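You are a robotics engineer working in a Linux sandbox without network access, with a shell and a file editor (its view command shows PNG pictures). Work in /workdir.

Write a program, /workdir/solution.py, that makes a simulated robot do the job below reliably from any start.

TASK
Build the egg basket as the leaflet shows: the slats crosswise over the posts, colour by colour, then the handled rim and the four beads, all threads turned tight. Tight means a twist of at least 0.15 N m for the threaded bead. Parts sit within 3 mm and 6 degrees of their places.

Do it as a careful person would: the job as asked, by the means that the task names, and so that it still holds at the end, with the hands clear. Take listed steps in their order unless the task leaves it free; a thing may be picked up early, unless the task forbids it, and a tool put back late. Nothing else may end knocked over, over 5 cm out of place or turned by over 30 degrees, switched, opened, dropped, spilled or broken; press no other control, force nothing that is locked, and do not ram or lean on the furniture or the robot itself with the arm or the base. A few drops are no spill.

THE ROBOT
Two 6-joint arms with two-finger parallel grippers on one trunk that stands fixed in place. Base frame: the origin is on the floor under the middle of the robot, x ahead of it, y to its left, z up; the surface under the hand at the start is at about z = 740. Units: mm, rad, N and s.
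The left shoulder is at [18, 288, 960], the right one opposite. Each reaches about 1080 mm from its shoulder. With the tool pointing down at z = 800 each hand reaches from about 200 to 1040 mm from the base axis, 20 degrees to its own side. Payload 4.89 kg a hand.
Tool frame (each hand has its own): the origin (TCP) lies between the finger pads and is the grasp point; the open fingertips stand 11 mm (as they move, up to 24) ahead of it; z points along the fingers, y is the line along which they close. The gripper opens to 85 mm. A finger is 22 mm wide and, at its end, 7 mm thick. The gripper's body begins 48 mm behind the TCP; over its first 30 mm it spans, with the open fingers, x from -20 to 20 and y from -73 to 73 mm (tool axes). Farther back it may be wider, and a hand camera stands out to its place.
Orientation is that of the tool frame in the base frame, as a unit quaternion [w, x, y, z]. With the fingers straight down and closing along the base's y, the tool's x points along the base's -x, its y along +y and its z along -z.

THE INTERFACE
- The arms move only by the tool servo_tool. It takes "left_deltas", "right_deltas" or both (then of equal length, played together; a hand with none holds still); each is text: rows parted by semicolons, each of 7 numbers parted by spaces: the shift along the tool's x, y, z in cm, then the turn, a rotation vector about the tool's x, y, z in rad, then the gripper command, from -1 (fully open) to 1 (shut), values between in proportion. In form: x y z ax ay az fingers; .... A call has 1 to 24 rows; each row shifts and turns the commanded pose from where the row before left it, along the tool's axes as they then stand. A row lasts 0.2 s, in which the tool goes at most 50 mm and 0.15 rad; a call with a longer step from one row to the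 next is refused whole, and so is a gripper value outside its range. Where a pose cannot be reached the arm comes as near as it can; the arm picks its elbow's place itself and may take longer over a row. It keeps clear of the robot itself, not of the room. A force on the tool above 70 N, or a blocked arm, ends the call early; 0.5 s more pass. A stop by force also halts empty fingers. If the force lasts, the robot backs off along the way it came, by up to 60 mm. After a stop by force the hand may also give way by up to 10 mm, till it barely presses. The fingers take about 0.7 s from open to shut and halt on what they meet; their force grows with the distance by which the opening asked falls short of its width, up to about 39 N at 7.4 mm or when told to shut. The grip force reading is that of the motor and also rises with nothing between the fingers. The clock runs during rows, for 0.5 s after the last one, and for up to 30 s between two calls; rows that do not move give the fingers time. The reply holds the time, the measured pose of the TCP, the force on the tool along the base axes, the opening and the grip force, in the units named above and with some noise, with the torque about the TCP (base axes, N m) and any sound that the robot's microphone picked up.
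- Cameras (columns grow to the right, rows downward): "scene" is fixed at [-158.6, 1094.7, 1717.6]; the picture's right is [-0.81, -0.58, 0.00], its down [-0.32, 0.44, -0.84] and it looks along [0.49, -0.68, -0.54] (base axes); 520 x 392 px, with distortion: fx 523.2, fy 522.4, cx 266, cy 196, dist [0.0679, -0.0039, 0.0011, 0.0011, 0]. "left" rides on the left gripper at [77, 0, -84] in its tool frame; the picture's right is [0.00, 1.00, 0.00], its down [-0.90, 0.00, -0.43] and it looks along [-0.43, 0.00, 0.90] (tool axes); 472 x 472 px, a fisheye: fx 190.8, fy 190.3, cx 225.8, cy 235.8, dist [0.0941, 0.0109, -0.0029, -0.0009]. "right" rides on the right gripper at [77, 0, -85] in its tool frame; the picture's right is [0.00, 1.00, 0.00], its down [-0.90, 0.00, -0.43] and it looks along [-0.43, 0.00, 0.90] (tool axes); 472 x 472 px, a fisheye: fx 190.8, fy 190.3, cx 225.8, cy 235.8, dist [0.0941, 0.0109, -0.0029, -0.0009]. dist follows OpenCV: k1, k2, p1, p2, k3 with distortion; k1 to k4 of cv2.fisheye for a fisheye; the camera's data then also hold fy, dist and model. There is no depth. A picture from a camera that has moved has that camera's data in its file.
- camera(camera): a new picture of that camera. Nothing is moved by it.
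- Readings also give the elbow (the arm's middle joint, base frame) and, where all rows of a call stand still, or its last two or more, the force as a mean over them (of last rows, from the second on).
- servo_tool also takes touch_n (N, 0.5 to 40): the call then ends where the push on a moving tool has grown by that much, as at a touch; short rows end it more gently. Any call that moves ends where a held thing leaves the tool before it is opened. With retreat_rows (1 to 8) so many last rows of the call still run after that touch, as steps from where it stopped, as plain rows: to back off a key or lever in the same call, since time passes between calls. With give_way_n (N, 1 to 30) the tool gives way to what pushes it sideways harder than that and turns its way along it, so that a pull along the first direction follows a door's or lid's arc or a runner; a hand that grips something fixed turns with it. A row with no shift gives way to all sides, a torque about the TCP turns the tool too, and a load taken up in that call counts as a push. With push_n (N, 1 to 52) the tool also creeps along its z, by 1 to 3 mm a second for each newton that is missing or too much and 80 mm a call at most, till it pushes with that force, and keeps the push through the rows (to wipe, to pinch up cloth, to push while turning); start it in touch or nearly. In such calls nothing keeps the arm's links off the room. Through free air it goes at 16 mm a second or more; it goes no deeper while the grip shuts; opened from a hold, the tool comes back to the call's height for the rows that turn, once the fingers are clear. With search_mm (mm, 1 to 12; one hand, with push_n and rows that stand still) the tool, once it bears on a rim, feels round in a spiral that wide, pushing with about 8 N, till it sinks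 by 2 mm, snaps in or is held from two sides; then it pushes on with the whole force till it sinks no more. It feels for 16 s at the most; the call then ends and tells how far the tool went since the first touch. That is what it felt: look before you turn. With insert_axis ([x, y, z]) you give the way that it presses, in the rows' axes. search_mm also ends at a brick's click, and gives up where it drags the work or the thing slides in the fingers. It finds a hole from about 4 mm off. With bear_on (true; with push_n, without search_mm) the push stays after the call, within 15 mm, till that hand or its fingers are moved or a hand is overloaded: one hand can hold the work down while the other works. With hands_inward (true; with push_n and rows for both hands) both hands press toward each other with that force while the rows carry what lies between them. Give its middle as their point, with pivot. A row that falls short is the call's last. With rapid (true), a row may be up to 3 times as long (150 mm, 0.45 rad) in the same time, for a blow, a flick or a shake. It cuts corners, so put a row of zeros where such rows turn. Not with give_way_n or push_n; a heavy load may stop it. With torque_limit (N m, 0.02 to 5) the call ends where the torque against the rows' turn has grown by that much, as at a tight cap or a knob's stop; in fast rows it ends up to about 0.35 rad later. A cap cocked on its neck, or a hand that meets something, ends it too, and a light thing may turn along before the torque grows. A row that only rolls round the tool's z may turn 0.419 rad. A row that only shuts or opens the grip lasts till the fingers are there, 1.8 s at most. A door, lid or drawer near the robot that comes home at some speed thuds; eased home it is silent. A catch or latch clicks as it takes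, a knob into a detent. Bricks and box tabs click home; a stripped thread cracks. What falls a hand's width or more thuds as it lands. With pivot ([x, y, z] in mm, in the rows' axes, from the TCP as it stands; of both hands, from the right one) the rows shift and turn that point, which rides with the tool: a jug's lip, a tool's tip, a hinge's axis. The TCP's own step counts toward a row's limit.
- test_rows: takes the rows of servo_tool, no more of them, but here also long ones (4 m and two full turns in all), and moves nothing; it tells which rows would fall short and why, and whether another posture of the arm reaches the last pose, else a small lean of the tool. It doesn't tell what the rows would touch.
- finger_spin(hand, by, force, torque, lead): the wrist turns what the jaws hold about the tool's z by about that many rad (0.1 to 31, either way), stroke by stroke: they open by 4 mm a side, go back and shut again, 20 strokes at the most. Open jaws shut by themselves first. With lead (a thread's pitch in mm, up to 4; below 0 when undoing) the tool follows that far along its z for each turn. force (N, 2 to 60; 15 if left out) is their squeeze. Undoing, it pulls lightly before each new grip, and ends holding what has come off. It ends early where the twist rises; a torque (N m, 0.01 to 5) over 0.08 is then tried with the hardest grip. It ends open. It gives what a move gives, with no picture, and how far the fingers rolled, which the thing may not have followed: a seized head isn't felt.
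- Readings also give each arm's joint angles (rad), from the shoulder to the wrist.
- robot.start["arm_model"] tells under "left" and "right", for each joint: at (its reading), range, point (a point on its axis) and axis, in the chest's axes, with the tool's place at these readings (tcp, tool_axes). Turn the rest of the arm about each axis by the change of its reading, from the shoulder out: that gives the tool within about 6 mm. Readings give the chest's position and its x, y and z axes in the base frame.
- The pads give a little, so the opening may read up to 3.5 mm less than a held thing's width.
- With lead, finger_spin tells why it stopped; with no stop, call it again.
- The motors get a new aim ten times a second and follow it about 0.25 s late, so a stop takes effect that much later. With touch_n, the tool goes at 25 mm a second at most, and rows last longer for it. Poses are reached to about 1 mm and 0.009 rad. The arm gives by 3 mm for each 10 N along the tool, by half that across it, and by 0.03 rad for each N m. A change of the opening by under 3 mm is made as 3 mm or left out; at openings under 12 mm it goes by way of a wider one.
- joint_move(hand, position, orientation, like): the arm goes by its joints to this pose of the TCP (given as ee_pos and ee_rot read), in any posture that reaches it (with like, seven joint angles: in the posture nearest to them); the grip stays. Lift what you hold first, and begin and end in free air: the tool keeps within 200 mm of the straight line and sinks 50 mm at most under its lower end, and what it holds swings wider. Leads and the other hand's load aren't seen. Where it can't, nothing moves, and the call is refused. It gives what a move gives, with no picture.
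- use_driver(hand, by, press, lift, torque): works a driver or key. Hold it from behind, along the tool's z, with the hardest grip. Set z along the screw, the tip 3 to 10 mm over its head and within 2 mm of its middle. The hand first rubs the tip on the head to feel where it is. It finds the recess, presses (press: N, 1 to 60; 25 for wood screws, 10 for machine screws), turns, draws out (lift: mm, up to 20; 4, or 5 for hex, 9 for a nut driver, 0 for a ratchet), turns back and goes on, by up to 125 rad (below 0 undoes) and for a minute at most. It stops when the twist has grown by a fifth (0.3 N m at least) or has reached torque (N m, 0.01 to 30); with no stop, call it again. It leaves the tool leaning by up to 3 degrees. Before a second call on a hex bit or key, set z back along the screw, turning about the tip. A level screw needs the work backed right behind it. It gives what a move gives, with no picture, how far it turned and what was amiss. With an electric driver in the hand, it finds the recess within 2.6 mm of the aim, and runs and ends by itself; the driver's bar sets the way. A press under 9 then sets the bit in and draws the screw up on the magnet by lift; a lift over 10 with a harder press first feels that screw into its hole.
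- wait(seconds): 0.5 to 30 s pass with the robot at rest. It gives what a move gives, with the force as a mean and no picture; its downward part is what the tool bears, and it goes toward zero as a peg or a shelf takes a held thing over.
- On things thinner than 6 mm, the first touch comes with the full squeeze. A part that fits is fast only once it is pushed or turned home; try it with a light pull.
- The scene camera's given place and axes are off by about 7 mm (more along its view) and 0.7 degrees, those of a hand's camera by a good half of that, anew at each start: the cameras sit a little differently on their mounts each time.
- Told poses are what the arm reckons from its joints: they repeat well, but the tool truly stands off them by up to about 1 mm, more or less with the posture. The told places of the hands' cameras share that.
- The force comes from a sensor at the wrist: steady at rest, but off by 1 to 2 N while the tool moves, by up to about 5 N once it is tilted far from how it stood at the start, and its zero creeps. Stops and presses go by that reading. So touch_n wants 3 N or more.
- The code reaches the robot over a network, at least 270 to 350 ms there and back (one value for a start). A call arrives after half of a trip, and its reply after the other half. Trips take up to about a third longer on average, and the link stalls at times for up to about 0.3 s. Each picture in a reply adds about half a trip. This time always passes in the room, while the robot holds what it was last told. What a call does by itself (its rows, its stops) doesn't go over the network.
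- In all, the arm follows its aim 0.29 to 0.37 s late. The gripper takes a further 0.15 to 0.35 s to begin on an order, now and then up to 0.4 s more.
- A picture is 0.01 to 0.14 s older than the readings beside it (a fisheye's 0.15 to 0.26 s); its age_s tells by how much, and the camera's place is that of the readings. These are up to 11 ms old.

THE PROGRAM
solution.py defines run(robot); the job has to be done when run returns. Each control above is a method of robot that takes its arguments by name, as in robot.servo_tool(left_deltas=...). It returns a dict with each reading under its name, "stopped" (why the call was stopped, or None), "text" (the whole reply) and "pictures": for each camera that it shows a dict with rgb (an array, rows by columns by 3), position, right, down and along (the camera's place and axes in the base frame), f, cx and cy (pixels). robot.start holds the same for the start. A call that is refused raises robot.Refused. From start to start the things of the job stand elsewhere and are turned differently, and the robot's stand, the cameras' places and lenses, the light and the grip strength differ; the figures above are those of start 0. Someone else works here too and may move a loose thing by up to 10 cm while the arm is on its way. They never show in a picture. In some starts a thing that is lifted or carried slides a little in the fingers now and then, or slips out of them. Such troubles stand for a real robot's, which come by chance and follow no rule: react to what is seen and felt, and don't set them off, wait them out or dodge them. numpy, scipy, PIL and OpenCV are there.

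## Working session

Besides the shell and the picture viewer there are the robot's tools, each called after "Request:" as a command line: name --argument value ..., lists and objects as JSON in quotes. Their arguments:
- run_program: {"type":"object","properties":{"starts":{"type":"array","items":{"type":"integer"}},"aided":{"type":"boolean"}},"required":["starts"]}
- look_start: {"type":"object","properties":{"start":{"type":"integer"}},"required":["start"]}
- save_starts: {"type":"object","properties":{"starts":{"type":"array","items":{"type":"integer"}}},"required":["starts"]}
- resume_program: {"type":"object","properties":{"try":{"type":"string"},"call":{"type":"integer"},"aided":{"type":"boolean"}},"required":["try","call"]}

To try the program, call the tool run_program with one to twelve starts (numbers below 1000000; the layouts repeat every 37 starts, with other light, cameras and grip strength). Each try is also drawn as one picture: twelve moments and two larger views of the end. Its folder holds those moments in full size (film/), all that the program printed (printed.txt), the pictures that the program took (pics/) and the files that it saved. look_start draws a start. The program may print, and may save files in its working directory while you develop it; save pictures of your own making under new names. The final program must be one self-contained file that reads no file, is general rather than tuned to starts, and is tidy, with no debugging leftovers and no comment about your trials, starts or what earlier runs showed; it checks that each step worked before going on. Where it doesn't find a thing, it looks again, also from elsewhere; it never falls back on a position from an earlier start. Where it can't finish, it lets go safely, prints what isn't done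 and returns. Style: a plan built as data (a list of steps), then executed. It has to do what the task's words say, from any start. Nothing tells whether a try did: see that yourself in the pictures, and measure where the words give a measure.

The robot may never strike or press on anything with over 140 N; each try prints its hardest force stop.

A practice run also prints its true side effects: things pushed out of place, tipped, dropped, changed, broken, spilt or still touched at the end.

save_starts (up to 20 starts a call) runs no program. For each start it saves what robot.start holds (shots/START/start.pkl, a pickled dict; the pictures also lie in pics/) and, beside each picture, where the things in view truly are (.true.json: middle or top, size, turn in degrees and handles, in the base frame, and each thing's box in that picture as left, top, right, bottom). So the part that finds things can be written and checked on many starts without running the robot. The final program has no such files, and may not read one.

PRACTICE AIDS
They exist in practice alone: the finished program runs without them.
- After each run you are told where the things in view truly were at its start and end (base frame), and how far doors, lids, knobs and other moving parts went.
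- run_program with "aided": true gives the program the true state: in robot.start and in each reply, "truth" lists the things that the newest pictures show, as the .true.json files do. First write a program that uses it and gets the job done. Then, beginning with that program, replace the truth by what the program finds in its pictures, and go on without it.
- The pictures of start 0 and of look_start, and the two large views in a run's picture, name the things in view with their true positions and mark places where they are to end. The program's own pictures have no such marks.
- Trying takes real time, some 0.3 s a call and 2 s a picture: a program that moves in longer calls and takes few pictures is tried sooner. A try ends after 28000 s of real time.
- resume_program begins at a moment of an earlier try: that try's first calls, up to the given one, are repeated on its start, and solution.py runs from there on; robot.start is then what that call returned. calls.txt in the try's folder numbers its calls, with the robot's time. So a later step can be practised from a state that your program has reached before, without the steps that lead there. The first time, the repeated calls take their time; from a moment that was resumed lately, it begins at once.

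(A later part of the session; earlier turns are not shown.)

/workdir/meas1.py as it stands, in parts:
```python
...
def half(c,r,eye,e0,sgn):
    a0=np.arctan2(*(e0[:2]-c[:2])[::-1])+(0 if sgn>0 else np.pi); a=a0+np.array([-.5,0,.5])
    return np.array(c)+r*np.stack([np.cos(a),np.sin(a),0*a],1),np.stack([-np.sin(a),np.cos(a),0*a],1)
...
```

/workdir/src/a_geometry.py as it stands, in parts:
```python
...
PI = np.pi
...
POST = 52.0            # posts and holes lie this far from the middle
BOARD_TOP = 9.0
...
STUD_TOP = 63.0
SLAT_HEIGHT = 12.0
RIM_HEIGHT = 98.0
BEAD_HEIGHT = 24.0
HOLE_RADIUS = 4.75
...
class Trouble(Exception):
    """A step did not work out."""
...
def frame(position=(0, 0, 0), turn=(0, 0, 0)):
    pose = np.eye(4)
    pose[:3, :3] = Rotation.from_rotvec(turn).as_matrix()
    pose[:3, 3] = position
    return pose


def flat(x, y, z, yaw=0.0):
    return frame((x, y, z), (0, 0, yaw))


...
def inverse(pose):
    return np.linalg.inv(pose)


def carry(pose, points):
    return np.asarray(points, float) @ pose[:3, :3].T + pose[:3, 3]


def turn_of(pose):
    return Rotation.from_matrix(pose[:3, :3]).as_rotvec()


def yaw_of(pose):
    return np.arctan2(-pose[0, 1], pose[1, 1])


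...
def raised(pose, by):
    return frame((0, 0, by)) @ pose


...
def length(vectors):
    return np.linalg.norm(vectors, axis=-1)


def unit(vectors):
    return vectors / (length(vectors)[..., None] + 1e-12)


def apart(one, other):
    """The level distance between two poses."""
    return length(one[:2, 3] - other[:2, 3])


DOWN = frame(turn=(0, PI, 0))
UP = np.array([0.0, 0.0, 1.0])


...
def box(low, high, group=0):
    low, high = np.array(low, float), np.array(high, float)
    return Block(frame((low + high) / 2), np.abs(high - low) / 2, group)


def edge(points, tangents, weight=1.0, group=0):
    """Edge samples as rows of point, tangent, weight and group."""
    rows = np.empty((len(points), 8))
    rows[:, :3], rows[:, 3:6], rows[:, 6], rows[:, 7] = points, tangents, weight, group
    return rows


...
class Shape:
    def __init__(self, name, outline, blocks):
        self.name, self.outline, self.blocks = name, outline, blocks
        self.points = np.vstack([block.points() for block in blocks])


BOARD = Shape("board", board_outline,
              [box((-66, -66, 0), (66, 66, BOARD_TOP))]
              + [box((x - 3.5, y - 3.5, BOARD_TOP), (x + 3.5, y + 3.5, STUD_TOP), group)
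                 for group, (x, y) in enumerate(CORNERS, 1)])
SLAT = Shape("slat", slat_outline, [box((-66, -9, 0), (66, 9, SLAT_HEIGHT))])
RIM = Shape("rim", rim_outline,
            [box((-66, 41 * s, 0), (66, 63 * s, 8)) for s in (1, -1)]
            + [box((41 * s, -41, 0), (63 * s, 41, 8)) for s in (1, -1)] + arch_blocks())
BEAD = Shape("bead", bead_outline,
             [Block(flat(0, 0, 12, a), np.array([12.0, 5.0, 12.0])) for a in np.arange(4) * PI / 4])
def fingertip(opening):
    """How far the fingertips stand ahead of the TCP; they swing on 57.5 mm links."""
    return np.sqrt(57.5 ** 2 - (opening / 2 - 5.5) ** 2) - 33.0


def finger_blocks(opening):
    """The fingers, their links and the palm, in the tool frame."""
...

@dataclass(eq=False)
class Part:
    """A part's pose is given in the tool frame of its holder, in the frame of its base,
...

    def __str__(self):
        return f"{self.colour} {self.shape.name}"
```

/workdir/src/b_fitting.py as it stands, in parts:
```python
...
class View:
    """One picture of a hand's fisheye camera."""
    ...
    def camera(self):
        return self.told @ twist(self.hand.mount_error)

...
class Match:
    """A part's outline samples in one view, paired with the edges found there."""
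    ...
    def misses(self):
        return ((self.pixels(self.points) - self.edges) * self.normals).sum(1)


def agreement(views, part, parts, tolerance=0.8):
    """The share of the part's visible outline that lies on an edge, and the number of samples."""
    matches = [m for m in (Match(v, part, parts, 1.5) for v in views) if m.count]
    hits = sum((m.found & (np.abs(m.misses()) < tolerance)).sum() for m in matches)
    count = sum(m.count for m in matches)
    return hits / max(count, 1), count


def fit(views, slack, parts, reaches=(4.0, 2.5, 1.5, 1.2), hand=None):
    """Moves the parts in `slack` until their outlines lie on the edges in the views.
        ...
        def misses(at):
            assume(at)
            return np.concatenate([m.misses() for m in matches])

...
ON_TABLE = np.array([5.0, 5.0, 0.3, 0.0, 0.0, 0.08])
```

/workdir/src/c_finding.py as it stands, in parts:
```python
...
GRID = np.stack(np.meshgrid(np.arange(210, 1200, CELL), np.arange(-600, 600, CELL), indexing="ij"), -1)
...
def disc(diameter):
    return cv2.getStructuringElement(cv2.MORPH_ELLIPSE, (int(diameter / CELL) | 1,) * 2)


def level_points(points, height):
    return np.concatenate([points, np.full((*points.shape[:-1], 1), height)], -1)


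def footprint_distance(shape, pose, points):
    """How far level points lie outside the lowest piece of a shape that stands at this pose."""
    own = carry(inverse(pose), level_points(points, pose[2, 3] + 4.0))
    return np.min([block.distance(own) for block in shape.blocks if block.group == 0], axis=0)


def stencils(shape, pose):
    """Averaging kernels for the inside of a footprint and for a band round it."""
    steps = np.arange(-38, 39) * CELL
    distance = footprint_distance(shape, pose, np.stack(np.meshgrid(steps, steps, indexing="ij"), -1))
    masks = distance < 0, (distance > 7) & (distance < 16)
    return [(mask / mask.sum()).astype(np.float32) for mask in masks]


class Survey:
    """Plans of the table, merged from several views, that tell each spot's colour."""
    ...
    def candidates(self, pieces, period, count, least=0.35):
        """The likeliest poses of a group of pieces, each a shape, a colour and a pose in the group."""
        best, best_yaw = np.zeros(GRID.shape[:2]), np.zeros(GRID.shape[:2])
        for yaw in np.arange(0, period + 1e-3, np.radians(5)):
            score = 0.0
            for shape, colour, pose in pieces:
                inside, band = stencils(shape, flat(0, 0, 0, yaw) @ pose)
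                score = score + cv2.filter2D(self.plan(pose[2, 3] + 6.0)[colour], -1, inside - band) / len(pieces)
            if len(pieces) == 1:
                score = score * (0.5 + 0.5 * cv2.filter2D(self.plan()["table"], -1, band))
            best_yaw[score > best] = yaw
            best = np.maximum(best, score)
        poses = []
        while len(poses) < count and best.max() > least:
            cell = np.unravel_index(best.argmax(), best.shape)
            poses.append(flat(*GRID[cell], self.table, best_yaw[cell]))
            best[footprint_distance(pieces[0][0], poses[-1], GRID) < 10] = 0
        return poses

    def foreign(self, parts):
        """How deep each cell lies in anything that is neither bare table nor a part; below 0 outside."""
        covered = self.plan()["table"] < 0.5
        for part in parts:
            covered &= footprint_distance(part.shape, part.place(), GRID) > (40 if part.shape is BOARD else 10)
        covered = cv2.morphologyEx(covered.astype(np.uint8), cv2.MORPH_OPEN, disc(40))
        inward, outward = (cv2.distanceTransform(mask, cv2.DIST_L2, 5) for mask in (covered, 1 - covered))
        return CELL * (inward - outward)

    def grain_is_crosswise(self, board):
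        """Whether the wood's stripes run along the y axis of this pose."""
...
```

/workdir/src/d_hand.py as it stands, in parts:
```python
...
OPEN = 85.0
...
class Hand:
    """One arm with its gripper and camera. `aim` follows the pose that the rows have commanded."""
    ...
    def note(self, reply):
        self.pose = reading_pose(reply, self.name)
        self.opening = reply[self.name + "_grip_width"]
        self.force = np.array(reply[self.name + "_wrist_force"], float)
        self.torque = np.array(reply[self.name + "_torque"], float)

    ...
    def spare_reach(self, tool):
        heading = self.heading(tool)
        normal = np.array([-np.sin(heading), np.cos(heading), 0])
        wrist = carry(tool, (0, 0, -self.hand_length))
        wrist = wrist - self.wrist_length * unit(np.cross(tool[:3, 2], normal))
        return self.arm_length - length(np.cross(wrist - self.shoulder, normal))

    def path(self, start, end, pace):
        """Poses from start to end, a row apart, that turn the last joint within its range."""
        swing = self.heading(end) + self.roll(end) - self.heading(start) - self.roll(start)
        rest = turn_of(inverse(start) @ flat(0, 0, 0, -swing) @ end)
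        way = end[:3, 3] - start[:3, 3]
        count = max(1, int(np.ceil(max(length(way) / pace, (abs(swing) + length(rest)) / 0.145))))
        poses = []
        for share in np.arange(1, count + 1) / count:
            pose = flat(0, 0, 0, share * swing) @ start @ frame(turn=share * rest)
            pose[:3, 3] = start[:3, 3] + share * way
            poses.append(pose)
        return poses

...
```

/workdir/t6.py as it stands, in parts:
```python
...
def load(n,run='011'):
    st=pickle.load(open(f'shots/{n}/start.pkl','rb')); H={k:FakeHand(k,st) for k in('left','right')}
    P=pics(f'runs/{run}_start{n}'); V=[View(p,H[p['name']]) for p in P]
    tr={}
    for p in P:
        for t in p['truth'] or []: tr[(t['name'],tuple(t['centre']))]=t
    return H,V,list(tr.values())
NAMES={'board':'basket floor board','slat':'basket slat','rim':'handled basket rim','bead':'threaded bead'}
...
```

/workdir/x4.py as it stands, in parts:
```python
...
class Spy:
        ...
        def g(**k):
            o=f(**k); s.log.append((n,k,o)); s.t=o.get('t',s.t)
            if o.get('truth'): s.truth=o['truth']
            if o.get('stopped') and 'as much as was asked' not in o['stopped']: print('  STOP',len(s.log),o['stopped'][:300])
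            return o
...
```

View /workdir/tmp/m.png

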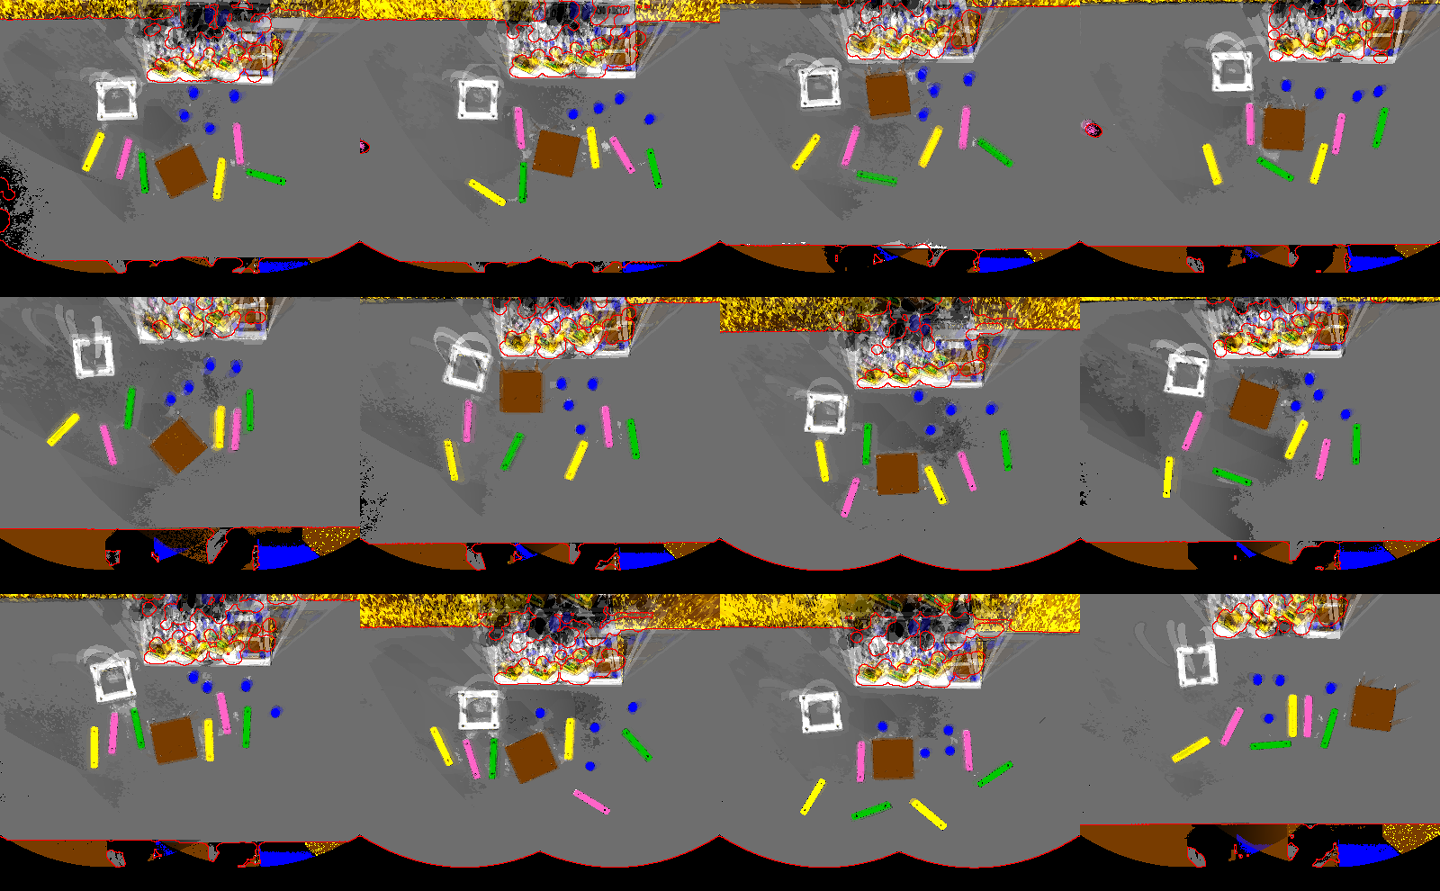

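```bash
cd /workdir && python3 - <<'EOF'
import re
p='src/a_geometry.py'; s=open(p).read()
s=s.replace('''        self.points = np.vstack([block.points() for block in blocks])
''','''        self.points = np.vstack([block.points() for block in blocks])
        self.half = self.points[:, :2].max(0)

    def gap(self, pose, points):
        """How far level points lie outside the rectangle round the shape at this pose."""
        beyond = np.abs((points - pose[:2, 3]) @ flat(0, 0, 0, yaw_of(pose))[:2, :2]) - self.half
        return length(np.maximum(beyond, 0)) + np.minimum(beyond.max(-1), 0)
''')
s=s.replace('''@dataclass(eq=False)
class Part:''','''CAMERA_BLOCK = box((30, -24, -66), (100, 24, -125))


@dataclass(eq=False)
class Part:''')
s=s.replace('''UP = np.array([0.0, 0.0, 1.0])
''','''HALF_TURN = flat(0, 0, 0, PI)
UP = np.array([0.0, 0.0, 1.0])


def pointing_down(x, y, z, yaw=0.0, lean=0.0):
    """A tool pose with the fingers down, or leaning away from the camera's side."""
    return flat(x, y, z, yaw) @ frame(turn=(0, -lean, 0)) @ DOWN
''')
s=s.replace('''    def __str__(self):''','''    def points(self):
        return carry(self.place(), self.shape.points)

    def __str__(self):''')
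open(p,'w').write(s)

p='src/b_fitting.py'; s=open(p).read()
s=s.replace('''    """The share of the part's visible outline that lies on an edge, and the number of samples."""
    matches = [m for m in (Match(v, part, parts, 1.5) for v in views) if m.count]
    hits = sum((m.found & (np.abs(m.misses()) < tolerance)).sum() for m in matches)
    count = sum(m.count for m in matches)
    return hits / max(count, 1), count
''','''    """The share of the visible outline of a part, and of all seated on it, that lies on an edge."""
    group = [part] + [other for other in parts if other.base is part]
    matches = [m for m in (Match(view, member, parts, 1.5) for view in views for member in group) if m.count]
    hits = sum((m.found & (np.abs(m.misses()) < tolerance)).sum() for m in matches)
    return hits / max(sum(m.count for m in matches), 12)
''')
open(p,'w').write(s)

p='src/c_finding.py'; s=open(p).read()
s=s.replace('''def footprint_distance(shape, pose, points):
    """How far level points lie outside the lowest piece of a shape that stands at this pose."""
    own = carry(inverse(pose), level_points(points, pose[2, 3] + 4.0))
    return np.min([block.distance(own) for block in shape.blocks if block.group == 0], axis=0)


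''','')
s=s.replace('''    distance = footprint_distance(shape, pose, np.stack(np.meshgrid(steps, steps, indexing="ij"), -1))
''','''    cells = level_points(np.stack(np.meshgrid(steps, steps, indexing="ij"), -1), pose[2, 3] + 4.0)
    distance = np.min([b.distance(carry(inverse(pose), cells)) for b in shape.blocks if b.group == 0], axis=0)
''')
s=s.replace("(0.5 + 0.5 * cv2","(0.25 + 0.75 * cv2")
s=s.replace("best[footprint_distance(pieces[0][0], poses[-1], GRID) < 10] = 0","best[pieces[0][0].gap(poses[-1], GRID) < 10] = 0")
s=s.replace('''        covered = self.plan()["table"] < 0.5
        for part in parts:
            covered &= footprint_distance(part.shape, part.place(), GRID) > (40 if part.shape is BOARD else 10)
        covered = cv2.morphologyEx(covered.astype(np.uint8), cv2.MORPH_OPEN, disc(40))
''','''        covered = cv2.medianBlur((self.plan()["table"] < 0.55).astype(np.uint8), 3)
        for part in parts:
            covered[part.shape.gap(part.place(), GRID) < (35 if part.base else 14)] = 0
        covered = cv2.morphologyEx(cv2.morphologyEx(covered, cv2.MORPH_CLOSE, disc(26)), cv2.MORPH_OPEN, disc(44))
''')
open(p,'w').write(s)

p='src/d_hand.py'; s=open(p).read()
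a=s.index('    def path(self'); 
s=s[:a]+'''    def within_reach(self, tool):
        """The pose, drawn toward the shoulder if the arm is too short for it."""
        inward = unit((self.shoulder - tool[:3, 3]) * (1, 1, 0))
        return frame(1.1 * max(0.0, 8.0 - self.spare_reach(tool)) * inward) @ tool

    def path(self, start, end, pace):
        """Poses from start to end, a row apart, that turn the last joint within its range."""
        swing = self.heading(end) + self.roll(end) - self.heading(start) - self.roll(start)
        rest = turn_of(inverse(start) @ flat(0, 0, 0, -swing) @ end)
        way = end[:3, 3] - start[:3, 3]
        count = max(1, int(np.ceil(max(length(way) / pace, (abs(swing) + length(rest)) / 0.145))))
        poses = []
        for share in np.arange(1, count + 1) / count:
            pose = flat(0, 0, 0, share * swing) @ start @ frame(turn=share * rest)
            pose[:3, 3] = start[:3, 3] + share * way
            poses.append(self.within_reach(pose))
        return poses

    def rows(self, steps):
        rows, before = [], self.aim
        for after, opening in steps:
            step = inverse(before) @ after
            numbers = [*step[:3, 3] / 10, *turn_of(step), 1 - 2 * min(opening, OPEN) / OPEN]
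            rows.append(" ".join(f"{number:.5f}" for number in numbers))
            before = after
        return ";".join(rows)

    def mismatch(self, pose):
        step = inverse(pose) @ self.pose
        return length(step[:3, 3]) + 60 * length(turn_of(step))

    def trust_reading(self):
        """Draws the aim to within the arm's usual error of where the tool really stands."""
        shift = self.pose[:3, 3] - self.aim[:3, 3]
        turn = turn_of(self.pose @ inverse(self.aim))
        aim = frame(turn=turn - np.clip(turn, -0.006, 0.006)) @ self.aim
        aim[:3, 3] = self.aim[:3, 3] + shift - np.clip(shift, -0.6, 0.6)
        self.aim = aim

    def move(self, *targets, opening=None, pace=40.0, rest=2, **options):
        """Moves through the targets; returns why it stopped short, or None."""
        poses = []
        for start, end in zip((self.aim, *targets), targets):
            poses += self.path(start, end, pace)
        poses += poses[-1:] * rest
        opening = self.asked if opening is None else opening
        stop = play({self: [(pose, opening) for pose in poses]}, **options)
        if not stop and self.mismatch(poses[-1]) > 8:
            return "the pose was not reached"
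        return stop

    def go(self, *targets, **options):
        """A move that must not be stopped."""
        stop = self.move(*targets, **options)
        if stop:
            raise Trouble(f"the {self.name} arm did not get through: {stop}")

    def grip(self, opening):
        play({self: [(self.aim, opening)]})

    def look(self):
        return View(self.robot.camera(camera=self.name)["pictures"][self.name], self)


def play(moves, **options):
    """Plays each hand's steps (a pose and an opening a row) together; returns why they stopped, or None."""
    lead = next(iter(moves))
    for first in range(0, len(moves[lead]), 24):
        chunks = {hand: steps[first:first + 24] for hand, steps in moves.items()}
        reply = lead.robot.servo_tool(**{hand.name + "_deltas": hand.rows(chunk) for hand, chunk in chunks.items()},
                                      **options)
        for hand, chunk in chunks.items():
            hand.note(reply)
            passed = [hand.aim] + [pose for pose, _ in chunk]
            hand.aim = min(passed, key=hand.mismatch) if reply["stopped"] else passed[-1]
            hand.asked = chunk[-1][1]
        if reply["stopped"]:
            break
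    for hand in moves:
        hand.trust_reading()
    return reply["stopped"]
'''
open(p,'w').write(s)
EOF
cat > src/e_grasps.py <<'EOF'


# ---------------------------------------------------------------- choosing grasps and places

@dataclass
class Grasp:
    tool: np.ndarray    # in the part's frame
    width: float
    cost: float
    for_mounting: bool

    @property
    def opening(self):
        return self.width + 18.0


def grasp_at(point, yaw, lean, width, deepest, cost=0.0, mounts=True):
    """Fingers round this point, their tips up to `deepest` past it but clear of the table."""
    depth = min(deepest, (point[2] - 2.0 - 11 * abs(np.sin(lean))) / np.cos(lean))
    tool = pointing_down(*point, yaw, lean) @ frame((0, 0, depth - fingertip(width)))
    return Grasp(tool, width, cost + 3 * abs(lean), mounts and lean == 0)


LEANS = (0.0, 0.2, 0.4, 0.6)
GRASPS = {
    SLAT: [grasp_at((x, 0, 6), 0, lean, 18, 3.7, abs(x) / 20) for x in (0, 22, -22) for lean in LEANS[:3]],
    BEAD: [grasp_at((0, 0, 12), 0, lean, 26, 5.0) for lean in LEANS],
    RIM: [grasp_at((0, 0, 96), 0, lean, 16, 12.0) for lean in LEANS[:3]]
    + [grasp_at((POST, y, 4), yaw, lean, 22, 2.5, 1.0, False)
       for y, yaw in ((-26, PI / 2), (26, -PI / 2)) for lean in LEANS],
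    BOARD: [grasp_at((POST, y, 40), np.arctan2(y, POST) + side + skew, lean, 8, 22.0, 2 * abs(skew))
            for y in (POST, -POST) for side in (PI / 2, -PI / 2) for skew in (0, 0.45, -0.45) for lean in LEANS[:2]],
}


def alike_poses(shape, pose):
    """The poses that put a part in the same place."""
    count = 12 if shape is BEAD else 2
    return [pose @ flat(0, 0, 0, 2 * PI * k / count) for k in range(count)]


def gripper_blocks(opening):
    return finger_blocks(opening) + [CAMERA_BLOCK]


def gripper_corners(opening):
    return np.vstack([block.points(1000.0) for block in gripper_blocks(opening)])


def clearance(tool, opening, points):
    near = carry(inverse(tool), points[length(points - tool[:3, 3]) < 190])
    return min([100.0] + [block.distance(near).min() for block in gripper_blocks(opening) if len(near)])


def strain(hand, tool):
    """How awkward a pose is for the arm; infinite if it cannot take it."""
    spare, roll = hand.spare_reach(tool), abs(hand.roll(tool))
    if spare < 10 or roll > 2.4 or hand.side * tool[1, 3] < -200 or tool[2, 2] > -0.5 or abs(tool[2, 1]) > 0.1:
        return np.inf
    return 0.2 * roll ** 2 + max(0.0, 1 - spare / 60) - hand.side * tool[1, 3] / 500


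@dataclass
class Transfer:
    """A way to take a part from one pose to another."""
    hand: Hand
    part: Part
    grasp: Grasp
    start: np.ndarray
    goal: np.ndarray
    cost: float


class Table:
    """The table with what is known to be on it."""

    def __init__(self, height):
        self.height = height
        self.parts = []
        self.foreign = None

    def obstacles(self, without=None):
        return np.vstack([np.empty((0, 3))] + [part.points() for part in self.parts
                                               if part.holder is None and part is not without])

    def backdrop(self):
        """The face of what stands behind the parts, taken to lean back as the leaflet does."""
        cells, depth = GRID[::2, ::2], self.foreign[::2, ::2]
        face = (depth > 0) & (depth < 130) & (cells[..., 0] > 600)
        return np.column_stack([cells[face], self.height + 2 * depth[face]])

    def crowding(self, tool, grasp, obstacles, backdrop):
        """How tight it is round the open gripper; infinite if it would touch."""
        if carry(tool, gripper_corners(grasp.width))[:, 2].min() < self.height + 1.0:
            return np.inf
        room = min(clearance(raised(tool, by), grasp.opening, obstacles) for by in (0, 30))
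        if room < 2.5:
            return np.inf
        return max(0.0, 8 - room) / 2 + max(0.0, 12 - clearance(tool, grasp.opening, backdrop)) / 4

    def best_transfer(self, hands, part, goals, mounting):
        """The least awkward way to bring the part to one of the goals, or None."""
        others, backdrop = self.obstacles(part), self.backdrop()

        def best_of(hand, grasp, poses, crowded):
            best = (np.inf, None)
            for cost, pose in sorted(((strain(hand, pose @ grasp.tool), pose) for pose in poses), key=lambda c: c[0]):
                if cost < best[0] and crowded:
                    obstacles = np.vstack([others, carry(pose, part.shape.points)])
                    cost += self.crowding(pose @ grasp.tool, grasp, obstacles, backdrop)
                best = min(best, (cost, pose), key=lambda c: c[0])
            return best

        transfers = []
        for hand, grasp in product(hands, GRASPS[part.shape]):
            if grasp.for_mounting or not mounting:
                taking, start = best_of(hand, grasp, alike_poses(part.shape, part.pose), True)
                if np.isfinite(taking):
                    leaving, goal = best_of(hand, grasp, goals, not mounting)
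                    if np.isfinite(leaving):
                        transfers.append(Transfer(hand, part, grasp, start, goal, grasp.cost + taking + leaving))
        return min(transfers, key=lambda transfer: transfer.cost, default=None)

    def free_places(self, part, allowed, home, yaws, room):
        """Free poses for the part among the allowed cells, those with room and near home first."""
        allowed = allowed & (self.foreign < -part.shape.half.max() - 30)
        spots = GRID[::5, ::5][allowed[::5, ::5]]
        others = np.unique(np.round(self.obstacles(part)[:, :2] / 6) * 6, axis=0)
        places = []
        for spot, yaw in product(spots, yaws):
            pose = flat(*spot, self.height, yaw)
            gap = part.shape.gap(pose, others).min(initial=room)
            if gap > 10:
                places.append((8 * (room - gap) + length(spot - home) + 150 * abs(yaw - yaws[0]), pose))
        if not places:
            raise Trouble(f"there is no free place for the {part}")
        return [pose for _, pose in sorted(places, key=lambda place: place[0])]
EOF
cat > src/f_job.py <<'EOF'


# ---------------------------------------------------------------- the job

NOMINAL_TABLE = 740.0
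KIT = [(SLAT, "green", 2), (SLAT, "yellow", 2), (SLAT, "pink", 2), (RIM, "white", 1), (BEAD, "blue", 4)]
SURVEY_POSES = [(600, 250, 260, 0.0), (760, 330, 320, 0.45), (720, 50, 320, 0.45)]  # x, y, height, lean
CALIBRATION_POSES = [(-50, 50, 210, 1.0), (0, 0, 125, 1.8), (0, 0, 125, 0.0), (0, 0, 125, -1.8), (50, -50, 210, -1.0)]
WIDE_REACHES = (6.0, 4.0, 2.5, 1.5, 1.2)
AGREES = 0.55
WORK_PLACE = np.array([580.0, 0.0])
IN_HAND = {SLAT: np.array([3, 1, 2, 0.02, 0.05, 0.02]), RIM: np.array([3, 1, 2, 0.02, 0.05, 0.02]),
           BEAD: np.array([2.0, 1, 0, 0, 0, 0])}
SEARCH = [(0, 0), (0, 0), (1.2, 0), (-1.2, 0), (0, 1.2), (0, -1.2), (1.6, 1.6), (-1.6, -1.6), (1.6, -1.6), (-1.6, 1.6)]

THREAD = 6.0           # a bead's thread catches this far above its seat, and sinks 1 mm a turn
STROKE = 1.245         # the roll that the handle leaves room for
BEAD_OPENING = 34.0
SNUG = 0.12            # N m: the end of the free-running thread
TIGHTENING = (0.25, 0.25, 0.25, 0.19, 0.19)  # N m, stroke by stroke; the last ones are for a weak grip


def stroke_yaw(seat):
    """The tool's yaw, in the board's frame, at which a stroke on this seat's bead begins."""
    x, y = np.sign(seat[:2, 3])
    return y * np.radians(90 - 20 * x) + PI + STROKE / 2


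def rolled(tool, angle):
    return tool @ frame(turn=(0, 0, angle))


class Job:
    def __init__(self, robot):
        self.robot = robot
        self.left, self.right = self.hands = [Hand(robot, name) for name in ("left", "right")]
        self.table = Table(NOMINAL_TABLE)
        self.board = None
        self.views = []
        self.surveys = 0
        self.turns = {}

    @property
    def parts(self):
        return self.table.parts

    def seated(self):
        return [part for part in self.parts if part.base is not None]

    def load(self, hand):
        return next((part for part in self.parts if part.holder is hand), None)

    # ------------------------------------------------------------ getting about

    def overhead(self, hand, tool):
        """The pose, raised until the gripper and its load pass over everything."""
        load = self.load(hand)
        points = gripper_corners(0.0)
        if load is not None:
            points = np.vstack([points, carry(load.pose, load.shape.points)])
        tallest = self.table.height + (STUD_TOP if load is not None and load.shape is RIM else RIM_HEIGHT)
        tallest = self.table.obstacles()[:, 2].max(initial=tallest)
        return raised(tool, max(0.0, tallest + 14 - carry(tool, points)[:, 2].min()))

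    def rise(self, hand):
        high = self.overhead(hand, hand.aim)
        if high[2, 3] > hand.aim[2, 3] + 3:
            hand.go(raised(hand.aim, 3.0), high, pace=20.0)

    def park(self, hand):
        rest = pointing_down(520, 430 * hand.side, self.table.height + 250)
        if hand.mismatch(rest) > 10:
            self.rise(hand)
            hand.go(rest)

    def travel(self, hand, tool, opening=None, alone=True):
        """Brings the hand to a place high over this pose, with the other hand out of the way."""
        if alone:
            self.park(self.right if hand is self.left else self.left)
        self.rise(hand)
        hand.go(self.overhead(hand, tool), opening=opening, rest=3)

    # ------------------------------------------------------------ seeing

    def survey(self):
        """Takes pictures of the whole table, from other places each time."""
        shift = np.array([(0, 0), (-70, 60), (30, -50), (-40, -40)][self.surveys % 4])
        yaw = (0.0, 0.4, -0.4)[self.surveys % 3]
        self.surveys += 1
        self.views = []
        for hand in self.hands:
            for x, y, height, lean in SURVEY_POSES:
                tool = pointing_down(x + shift[0], (y + shift[1]) * hand.side, self.table.height + height,
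                                     yaw * hand.side, lean)
                self.travel(hand, tool, OPEN)
                self.views.append(hand.look())

    def sketch_parts(self):
        """Places the parts roughly, by their colours alone."""
        survey = Survey(self.views, self.table.height)
        self.table.parts = [Part(shape, colour, pose) for shape, colour, count in [(BOARD, "wood", 1), *KIT]
                            for pose in survey.candidates([(shape, colour, np.eye(4))], PI * (shape is not BEAD),
                                                          count, 0.5)]
        self.table.foreign = survey.foreign(self.parts)

    def refine(self, views, part, reaches=WIDE_REACHES):
        """Fits a part that stands on the table to the views; leaves it as it was if they do not show it."""
        before = part.pose
        fit(views, {part: ON_TABLE * (1, 1, 1, 1, 1, part.shape is not BEAD)}, self.parts, reaches)
        share = agreement(views, part, self.parts)
        part.pose = raised(part.pose, before[2, 3] - part.pose[2, 3]) if share > AGREES else before
        return share

    def best_fitting(self, part, poses):
        """Gives the part the pose, refined from one of these, that the survey agrees with best."""
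        fits = []
        for part.pose in poses:
            fits.append((self.refine(self.views, part), part.pose))
        share, part.pose = max(fits, key=lambda found: found[0], default=(0.0, part.pose))
        return share > AGREES

    def find_parts(self):
        survey = Survey(self.views, self.table.height)
        self.table.parts = self.seated()
        self.find_board(survey)
        for shape, colour, count in KIT:
            count -= sum(part.colour == colour for part in self.parts)
            for pose in survey.candidates([(shape, colour, np.eye(4))], PI * (shape is not BEAD), count + 2):
                part = Part(shape, colour, pose)
                poses = [pose, pose @ flat(0, 0, 0, PI / 2)] if shape is RIM else [pose]
                if count and BOARD.gap(self.board.pose, pose[:2, 3]) > 0 and self.best_fitting(part, poses):
                    self.parts.append(part)
                    count -= 1
        self.table.foreign = survey.foreign(self.parts)

    def find_board(self, survey):
        pieces = [(BOARD, "wood", np.eye(4))] + [(part.shape, part.colour, part.pose) for part in self.seated()]
        known = self.board is not None
        self.board = self.board or Part(BOARD, "wood", np.eye(4))
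        self.parts.append(self.board)
        if known and self.best_fitting(self.board, [self.board.pose]):
            return
        if not self.best_fitting(self.board, survey.candidates(pieces, PI if self.seated() else PI / 2, 3, 0.15)):
            raise Trouble("the floor board is not to be seen")
        if not self.seated() and survey.grain_is_crosswise(self.board.pose):
            self.board.pose = self.board.pose @ flat(0, 0, 0, PI / 2)
        if self.seated() and abs(yaw_of(self.board.pose)) > PI / 2:
            self.board.pose = self.board.pose @ HALF_TURN

    def confirm(self, hand, part):
        if self.refine([hand.look()], part) <= AGREES:
            raise Trouble(f"the {part} is not where it was")

    # ------------------------------------------------------------ taking and leaving

    def take(self, transfer):
        hand, part, grasp = transfer.hand, transfer.part, transfer.grasp
        part.pose = transfer.start
        self.travel(hand, part.pose @ grasp.tool, grasp.opening)
        self.confirm(hand, part)
        if hand.pose[2, 3] > (part.pose @ grasp.tool)[2, 3] + 55:
            hand.go(raised(part.pose @ grasp.tool, 40), touch_n=5, rest=3)
            self.confirm(hand, part)
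        hand.go(raised(part.pose @ grasp.tool, 20), part.pose @ grasp.tool, touch_n=5)
        hand.grip(0)
        if not -4.0 < hand.opening - grasp.width < 2.0:
            raise Trouble(f"the fingers closed to {hand.opening} mm on the {part}")
        part.pose, part.holder = inverse(hand.pose) @ part.pose, hand
        self.rise(hand)

    def let_go(self, hand, part, pose, base=None):
        hand.grip(hand.opening + 15)
        part.pose, part.holder, part.base = pose, None, base
        self.rise(hand)

    def set_down(self, hand, part, goal):
        tool = goal @ inverse(part.pose)
        self.travel(hand, tool)
        hand.move(raised(tool, -3), touch_n=5, pace=5.0)
        self.check_load(hand, part)
        self.let_go(hand, part, goal)

    def check_load(self, hand, part):
        if hand.opening < 3.0:
            raise Trouble(f"the {part} slipped out of the fingers")

    def handy_places(self, part, hands):
        """Free places near the part where these hands can take it from straight above."""
        reach = np.min([length(GRID - hand.shoulder[:2]) for hand in hands], axis=0)
        allowed = (reach < 820) & (GRID[..., 0] > 440) & (np.abs(GRID[..., 1]) < 380)
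        return self.table.free_places(part, allowed, part.place()[:2, 3], [yaw_of(part.place())], 55.0)

    def relocate(self, part, places):
        for place in places[:30:3]:
            transfer = self.table.best_transfer(self.hands, part, alike_poses(part.shape, place), False)
            if transfer is not None:
                self.take(transfer)
                self.set_down(transfer.hand, part, transfer.goal)
                self.confirm(transfer.hand, part)
                return
        raise Trouble(f"neither hand can move the {part}")

    def recover(self):
        """Empties and clears both hands, then takes stock of the table anew."""
        self.free_hands()
        self.survey()
        if self.board is None:
            self.sketch_parts()
        else:
            self.find_parts()

    def free_hands(self):
        for hand in self.hands:
            part = self.load(hand)
            if part is not None:
                hand.grip(0)
                if hand.opening < 3.0:
                    self.let_go(hand, part, flat(*hand.pose[:2, 3], self.table.height))
                else:
                    place = self.handy_places(part, [hand])[0]
                    self.set_down(hand, part, place)
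            elif hand.asked < hand.opening + 1:
                hand.grip(hand.opening + 10)
        for hand in self.hands:
            self.rise(hand)

    # ------------------------------------------------------------ the steps

    def look_round(self):
        self.survey()
        self.sketch_parts()

    def feel_table(self):
        hand = self.left
        spot = self.handy_places(Part(BEAD, "", flat(*WORK_PLACE, 0)), [hand])[0]
        tool = pointing_down(*spot[:2, 3], self.table.height + fingertip(0.0))
        self.travel(hand, tool, 0.0)
        hand.go(raised(tool, 40), touch_n=5)
        if not hand.move(raised(tool, -40), touch_n=4, pace=3.0):
            raise Trouble("the fingers did not meet the table")
        height = hand.pose[2, 3] - fingertip(0.0)
        self.rise(hand)
        for part in self.parts:
            part.pose = raised(part.pose, height - self.table.height)
        self.table.height = height

    def calibrate(self, hand):
        """Finds how the hand's camera really sits, from views all round a slat."""
        slats = [part for part in self.parts if part.shape is SLAT]
        if not slats:
            raise Trouble("no slat is to be seen")
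        centre = min(slats, key=lambda slat: length(slat.pose[:2, 3] - (620, 200 * hand.side)))
        heading = hand.heading(centre.pose @ DOWN)
        views = []
        for x, y, height, yaw in CALIBRATION_POSES:
            self.travel(hand, frame((x, y, height)) @ pointing_down(*centre.pose[:3, 3], heading + yaw), OPEN)
            views.append(hand.look())
        near = {part: ON_TABLE for part in self.parts
                if part.shape in (SLAT, BOARD) and apart(part.pose, centre.pose) < 220}
        far_views = [view for view in self.views if view.hand is hand] + [views[0], views[-1]]
        fit(far_views, near, self.parts, (6.0, 4.0, 2.5), hand)
        fit(views, near, self.parts, (6.0, 4.0, 2.5, 1.5, 1.2, 1.2), hand)
        if agreement(views, centre, self.parts) < 0.65:
            hand.mount_error = np.zeros(6)
            raise Trouble(f"the {hand.name} camera's views do not agree")

    def place_board(self):
        """Sets the board square to the robot, where both hands can work on it."""
        board, offset = self.board, GRID - WORK_PLACE
        board.pose = min(alike_poses(BOARD, board.pose), key=lambda pose: abs(yaw_of(pose)))
        if abs(yaw_of(board.pose)) > 0.25 or (np.abs(board.pose[:2, 3] - WORK_PLACE) > (140, 100)).any():
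            allowed = (np.abs(offset) < (125, 90)).all(-1)
            self.relocate(board, self.table.free_places(board, allowed, WORK_PLACE, [0.0, 0.18, -0.18], 40.0))
            board.pose = min(alike_poses(BOARD, board.pose), key=lambda pose: abs(yaw_of(pose)))

    def mount(self, shape, colour, seat):
        """Takes a loose part of this kind and puts it over the posts."""
        loose = [part for part in self.parts if part.colour == colour and part.base is None]
        if not loose:
            raise Trouble(f"no {colour} {shape.name} is to be seen")
        if shape is BEAD:
            seats = [seat @ flat(0, 0, 0, stroke_yaw(seat) - share * STROKE) for share in (0, 0.3, 0.6)]
        else:
            seats = alike_poses(shape, seat)

        def best_transfer():
            goals = [self.board.pose @ pose for pose in seats]
            transfers = [self.table.best_transfer(self.hands, part, goals, True) for part in loose]
            return min(filter(None, transfers), key=lambda transfer: transfer.cost, default=None)

        transfer = best_transfer()
        if transfer is None:
            nearest = min(loose, key=lambda part: apart(part.pose, self.board.pose))
            self.relocate(nearest, self.handy_places(nearest, self.hands))
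            transfer = best_transfer()
        if transfer is None:
            raise Trouble(f"neither hand can take a {colour} {shape.name}")
        seat = inverse(self.board.pose) @ transfer.goal
        self.take(transfer)
        self.put_on(transfer.hand, transfer.part, seat)
        self.check_seated(transfer.hand, transfer.part)

    def sight(self, hand, part, with_board=True):
        """Measures the held part and the basket in one picture."""
        view, held, before = hand.look(), part.pose, self.board.pose
        fit([view], {part: IN_HAND[part.shape]}, self.parts)
        slide = length((part.pose - held)[:3, 3])
        if agreement([view], part, self.parts) < AGREES or (part.shape is BEAD and slide > 1.5):
            part.pose = held
            raise Trouble(f"the {part} has slid in the fingers")
        if with_board and self.refine([view], self.board, WIDE_REACHES[1:]) <= AGREES:
            raise Trouble("the basket is not where it was")

    def put_on(self, hand, part, seat):
        studs = STUD_TOP - seat[2, 3]
        home = THREAD if part.shape is BEAD else 0.0

        def tool(height, shift=(0, 0)):
            return frame((*shift, height)) @ self.board.pose @ seat @ inverse(part.pose)

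        def height_now():
            return part.place()[2, 3] - (self.board.pose @ seat)[2, 3]

        aside = (0, 150 * hand.side * (part.shape is RIM))  # straight over the basket, the rim hides it
        self.travel(hand, tool(0, aside))
        hand.go(tool(studs + 26, aside), touch_n=5, rest=3)
        self.sight(hand, part)
        hand.go(tool(studs + 26), tool(studs + 6), touch_n=5 if part.shape is not RIM else 8, rest=3)
        self.sight(hand, part, part.shape is SLAT)
        height = studs + 4
        for shift in SEARCH:
            hand.go(tool(height, shift), pace=4.0)
            hand.move(tool(home - 2.5, shift), touch_n=5, pace=2.0 if part.shape is BEAD else 4.0)
            self.check_load(hand, part)
            if height_now() < home + 2.7:
                break
            height = height_now() + 2.0
            hand.go(raised(hand.aim, 2.0), pace=4.0, rest=3)
            if height > studs:
                self.sight(hand, part, part.shape is SLAT)
        else:
            raise Trouble(f"the {part} does not go over the posts")
        if part.shape is BEAD:
            hand.go(tool(home - 1.5, shift), rolled(tool(home - 1.5, shift), 0.4))
            self.turns[part] = 0.0
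        self.let_go(hand, part, raised(seat, home), self.board)

    def check_seated(self, hand, part):
        for shift in ((0, 0, 0), (-60, 60 * hand.side, 20)):
            hand.go(frame(shift) @ hand.aim)
            view = hand.look()
            self.refine([view], self.board)
            if agreement([view], part, self.parts) > 0.45:
                return
        self.parts.remove(part)
        raise Trouble(f"the {part} is not on its seat")

    def screw_down(self, seats):
        """Turns two opposite beads tight, one with each hand, so that each hand steadies the basket for the other."""
        beads, starts = {}, {}
        for hand, seat in zip(self.hands, seats):
            beads[hand] = min(self.turns, key=lambda bead: apart(bead.pose, seat))
            grasp = raised(seat, 1.0) @ flat(0, 0, 0, stroke_yaw(seat)) @ GRASPS[BEAD][0].tool
            self.travel(hand, self.board.pose @ grasp, BEAD_OPENING + 6, alone=hand is self.left)
            hand.go(raised(self.board.pose @ grasp, 45), touch_n=5, rest=3)
            self.confirm(hand, self.board)
            starts[hand] = self.board.pose @ grasp
            hand.go(raised(starts[hand], 30), starts[hand], touch_n=5)
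        for hand in self.hands:
            self.regrip(hand, starts[hand])
        self.spin_down(beads, starts)
        for hand in self.hands:
            self.tighten(hand, starts[hand])
        play({hand: [(hand.aim, BEAD_OPENING + 4)] for hand in self.hands})
        for hand in self.hands:
            self.rise(hand)

    def regrip(self, hand, start):
        if hand.mismatch(start) > 3:
            hand.grip(BEAD_OPENING)
            hand.go(start)
        hand.grip(0)
        if not 22.0 < hand.opening < 28.0:
            raise Trouble(f"the {hand.name} hand does not hold its bead")

    def spin_down(self, beads, starts):
        """Strokes each bead down its thread until it is snug; a hand that is done holds on."""
        running = list(self.hands)
        while running:
            strokes = {hand: 3 * [(rolled(starts[hand], STROKE * third / 3), BEAD_OPENING * is_open)
                                  for is_open, thirds in enumerate(((0, 1, 2, 3), (3, 2, 1, 0))) for third in thirds]
                       for hand in running}
            stop = play(strokes, torque_limit=SNUG)
            for hand in running:
                bead = beads[hand]
                self.turns[bead] += (1.5 if stop else 3) * STROKE / (2 * PI)
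                bead.pose[2, 3] = BEAD_SEAT + max(0.0, THREAD - self.turns[bead])
                if self.turns[bead] > THREAD + 4:
                    self.turns[bead] = 0.0
                    raise Trouble("a bead turns without getting tight")
            if stop and "torque" not in stop:
                raise Trouble(f"the strokes were stopped: {stop}")
            if stop:
                for hand in running:
                    self.regrip(hand, starts[hand])
                running = [hand for hand in running if len(running) > 1 and hand.name not in stop]

    def tighten(self, hand, start):
        for torque in TIGHTENING:
            self.regrip(hand, start)
            slow = [(rolled(start, STROKE * k / 20), 0.0) for k in range(1, 21)]
            stop = play({hand: slow}, torque_limit=torque)
            if stop and "torque" in stop:
                return
        raise Trouble("a bead does not get tight")

    def check_basket(self):
        """Looks at the finished basket from both sides."""
        views = []
        for hand, x in product(self.hands, (60, -20)):
            tool = self.board.pose @ pointing_down(x, 60 * hand.side, 0, -hand.side * 1.0)
            self.travel(hand, tool, OPEN)
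            views.append(hand.look())
        if self.refine(views, self.board) <= AGREES:
            raise Trouble("the basket is not where it was")
        for bead in self.turns:
            fit(views, {bead: np.array([0, 0, 4.0, 0, 0, 0])}, self.parts)
            if agreement(views, bead, self.parts) < 0.45 or bead.pose[2, 3] > BEAD_SEAT + 3.0:
                raise Trouble("a bead is not down on the rim")

    # ------------------------------------------------------------ running the plan

    def carry_out(self, step, tries=7):
        for attempt in range(tries):
            try:
                if attempt:
                    self.recover()
                step.action(*step.arguments)
                return True
            except (Trouble, self.robot.Refused) as trouble:
                print(f"{step.name}: {trouble}")
        return False

    def withdraw(self):
        for action in (self.free_hands, lambda: self.park(self.left), lambda: self.park(self.right)):
            try:
                action()
            except (Trouble, self.robot.Refused) as trouble:
                print(f"clearing the hands: {trouble}")


@dataclass
class Step:
    name: str
    action: object
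    arguments: tuple = ()


def make_plan(job):
    plan = [Step("look over the table", job.look_round), Step("feel the table's height", job.feel_table)]
    plan += [Step(f"check the {hand.name} camera", job.calibrate, (hand,)) for hand in job.hands]
    plan += [Step("find the parts", job.find_parts), Step("set the floor board in place", job.place_board)]
    for (layer, colour), (which, side) in product(enumerate(("green", "yellow", "pink")), (("first", 1), ("second", -1))):
        seat = flat(0, 0, BOARD_TOP + layer * SLAT_HEIGHT, layer % 2 * PI / 2) @ flat(0, side * POST, 0)
        plan.append(Step(f"lay the {which} {colour} slat", job.mount, (SLAT, colour, seat)))
    plan.append(Step("put on the handled rim", job.mount, (RIM, "white", flat(0, 0, BOARD_TOP + 3 * SLAT_HEIGHT))))
    corners = {"near left": (-POST, POST), "far right": (POST, -POST),
               "far left": (POST, POST), "near right": (-POST, -POST)}
    seats = {name: flat(x, y, BEAD_SEAT) for name, (x, y) in corners.items()}
    plan += [Step(f"start the {name} bead", job.mount, (BEAD, "blue", seat)) for name, seat in seats.items()]
    plan += [Step(f"tighten the {left} and {right} beads", job.screw_down, ((seats[left], seats[right]),))
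             for left, right in (("near left", "far right"), ("far left", "near right"))]
    return plan + [Step("check the finished basket", job.check_basket)]


def run(robot):
    job = Job(robot)
    plan = make_plan(job)
    for index, step in enumerate(plan):
        if not job.carry_out(step):
            print("Not done: " + "; ".join(rest.name for rest in plan[index:]))
            break
    else:
        print("The basket is built and all four beads are tight.")
    job.withdraw()
EOF
sed -i 's/^BEAD_HEIGHT = 24.0/BEAD_HEIGHT = 24.0\nBEAD_SEAT = 53.0       # the top of the rim'"'"'s plate in the finished basket/' src/a_geometry.py
python3 -c "from dev import *"
```

```text
(no output)
```

```bash
cd /workdir && cat > t7.py <<'EOF'
from t6 import *
class FR:
    Refused=KeyError
    def __init__(s,st): s.start=st
def d(t): 
    tool=t.start@t.grasp.tool; e=t.goal@t.grasp.tool
    return '%s c%.1f ln%.0f w%d r%.1f>%.1f sp%.0f'%(t.hand.name[0],t.cost,np.degrees(np.arccos(-tool[2,2])),t.grasp.width,t.hand.roll(tool),t.hand.roll(e),t.hand.spare_reach(tool))
for n in ([int(a) for a in sys.argv[1:]] or range(12)):
    H,V,tr=load(n); t0=time.time()
    job=Job(FR(pickle.load(open(f'shots/{n}/start.pkl','rb')))); job.views=V
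    job.sketch_parts(); assert len(job.parts)==12,len(job.parts)
    for p in job.parts:
        t=min([t for t in tr if t['name']==NAMES[p.shape.name]],key=lambda t:length(t['centre'][:2]-p.pose[:2,3]))
        p.pose=flat(*t['centre'][:2],740,np.radians(t['yaw']))
    job.board=job.parts[0]; log=[]
    def take(t): log.append(f'{t.part.colour[:2]}:'+d(t)); t.part.pose=t.start
    def set_down(h,p,g): p.pose=g; log[-1]+=' ->(%.0f %.0f %.0f gap %.0f)'%(*g[:2,3],np.degrees(yaw_of(g)),p.shape.gap(g,job.table.obstacles(p)[:,:2]).min())
    def put_on(h,p,seat): p.pose=seat; p.base=job.board
    job.take=take; job.set_down=set_down; job.put_on=put_on; job.confirm=job.check_seated=lambda *a:None
    for s in make_plan(job)[5:17]:
        try: s.action(*s.arguments)
        except Trouble as e: log.append('TROUBLE '+str(e))
    print(n,'%.0fs'%(time.time()-t0),' | '.join(l for l in log if '->' in l or 'TR' in l or float(l.split()[1][1:])>1.5))
EOF
python3 t7.py
```

```text
0 5s wo:l c1.6 ln0 w8 r-0.0>-0.4 sp240 ->(585 0 -0 gap 44)
1 5s wo:r c1.6 ln0 w8 r0.3>-1.2 sp189 ->(540 -60 180 gap 40)
2 4s wo:l c2.2 lnnan w8 r1.2>1.4 sp84 ->(480 -45 180 gap 43) | bl:r c0.8 ln23 w26 r0.2>0.3 sp67 ->(825 -135 24 gap 264)
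3 5s wo:r c1.7 ln0 w8 r-1.1>0.3 sp213 ->(510 15 -0 gap 42) | TROUBLE neither hand can move the white rim
4 5s wo:l c1.6 ln0 w8 r0.2>-0.4 sp191 ->(585 0 -0 gap 75) | wh:l c0.1 ln23 w16 r0.1>0.1 sp59 ->(870 300 6 gap 198) | bl:r c0.4 ln11 w26 r0.4>-0.2 sp57 ->(810 -90 6 gap 130) | bl:r c0.7 ln23 w26 r0.2>0.2 sp62 ->(825 -135 19 gap 115) | bl:r c-0.0 ln11 w26 r0.3>-0.2 sp49 ->(855 -225 -8 gap 242)
5 5s wo:l c1.9 ln0 w8 r1.0>1.3 sp94 ->(510 15 180 gap 43) | TROUBLE neither hand can move the white rim | bl:r c0.3 ln11 w26 r-0.0>-0.0 sp60 ->(810 -90 12 gap 222)
6 5s wo:l c1.9 ln0 w8 r1.2>-0.4 sp314 ->(525 15 -0 gap 43)
7 4s wo:l c1.8 ln0 w8 r0.7>-0.3 sp108 ->(540 -75 -0 gap 40)
8 5s wo:l c1.8 ln0 w8 r-0.3>1.2 sp152 ->(570 15 180 gap 43) | bl:r c0.8 ln11 w26 r0.2>0.2 sp35 ->(810 -90 27 gap 161)
9 5s wo:l c1.7 ln0 w8 r-0.1>1.2 sp230 ->(555 15 180 gap 43)
10 6s wo:l c1.8 ln0 w8 r1.2>-0.3 sp286 ->(615 15 10 gap 27) | pi:l c2.0 ln23 w18 r0.3>0.2 sp389 ->(630 165 -2 gap 57)
11 4s wo:r c1.0 ln0 w8 r0.8>0.4 sp128 ->(570 0 -0 gap 41) | wh:l c0.0 ln11 w16 r0.2>0.2 sp43 ->(855 225 5 gap 149) | bl:l c0.9 ln11 w26 r-0.2>-0.2 sp34 ->(795 60 -28 gap 143)/workdir/t7.py:7: RuntimeWarning: invalid value encountered in arccos
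  return '%s c%.1f ln%.0f w%d r%.1f>%.1f sp%.0f'%(t.hand.name[0],t.cost,np.degrees(np.arccos(-tool[2,2])),t.grasp.width,t.hand.roll(tool),t.hand.roll(e),t.hand.spare_reach(tool))
```

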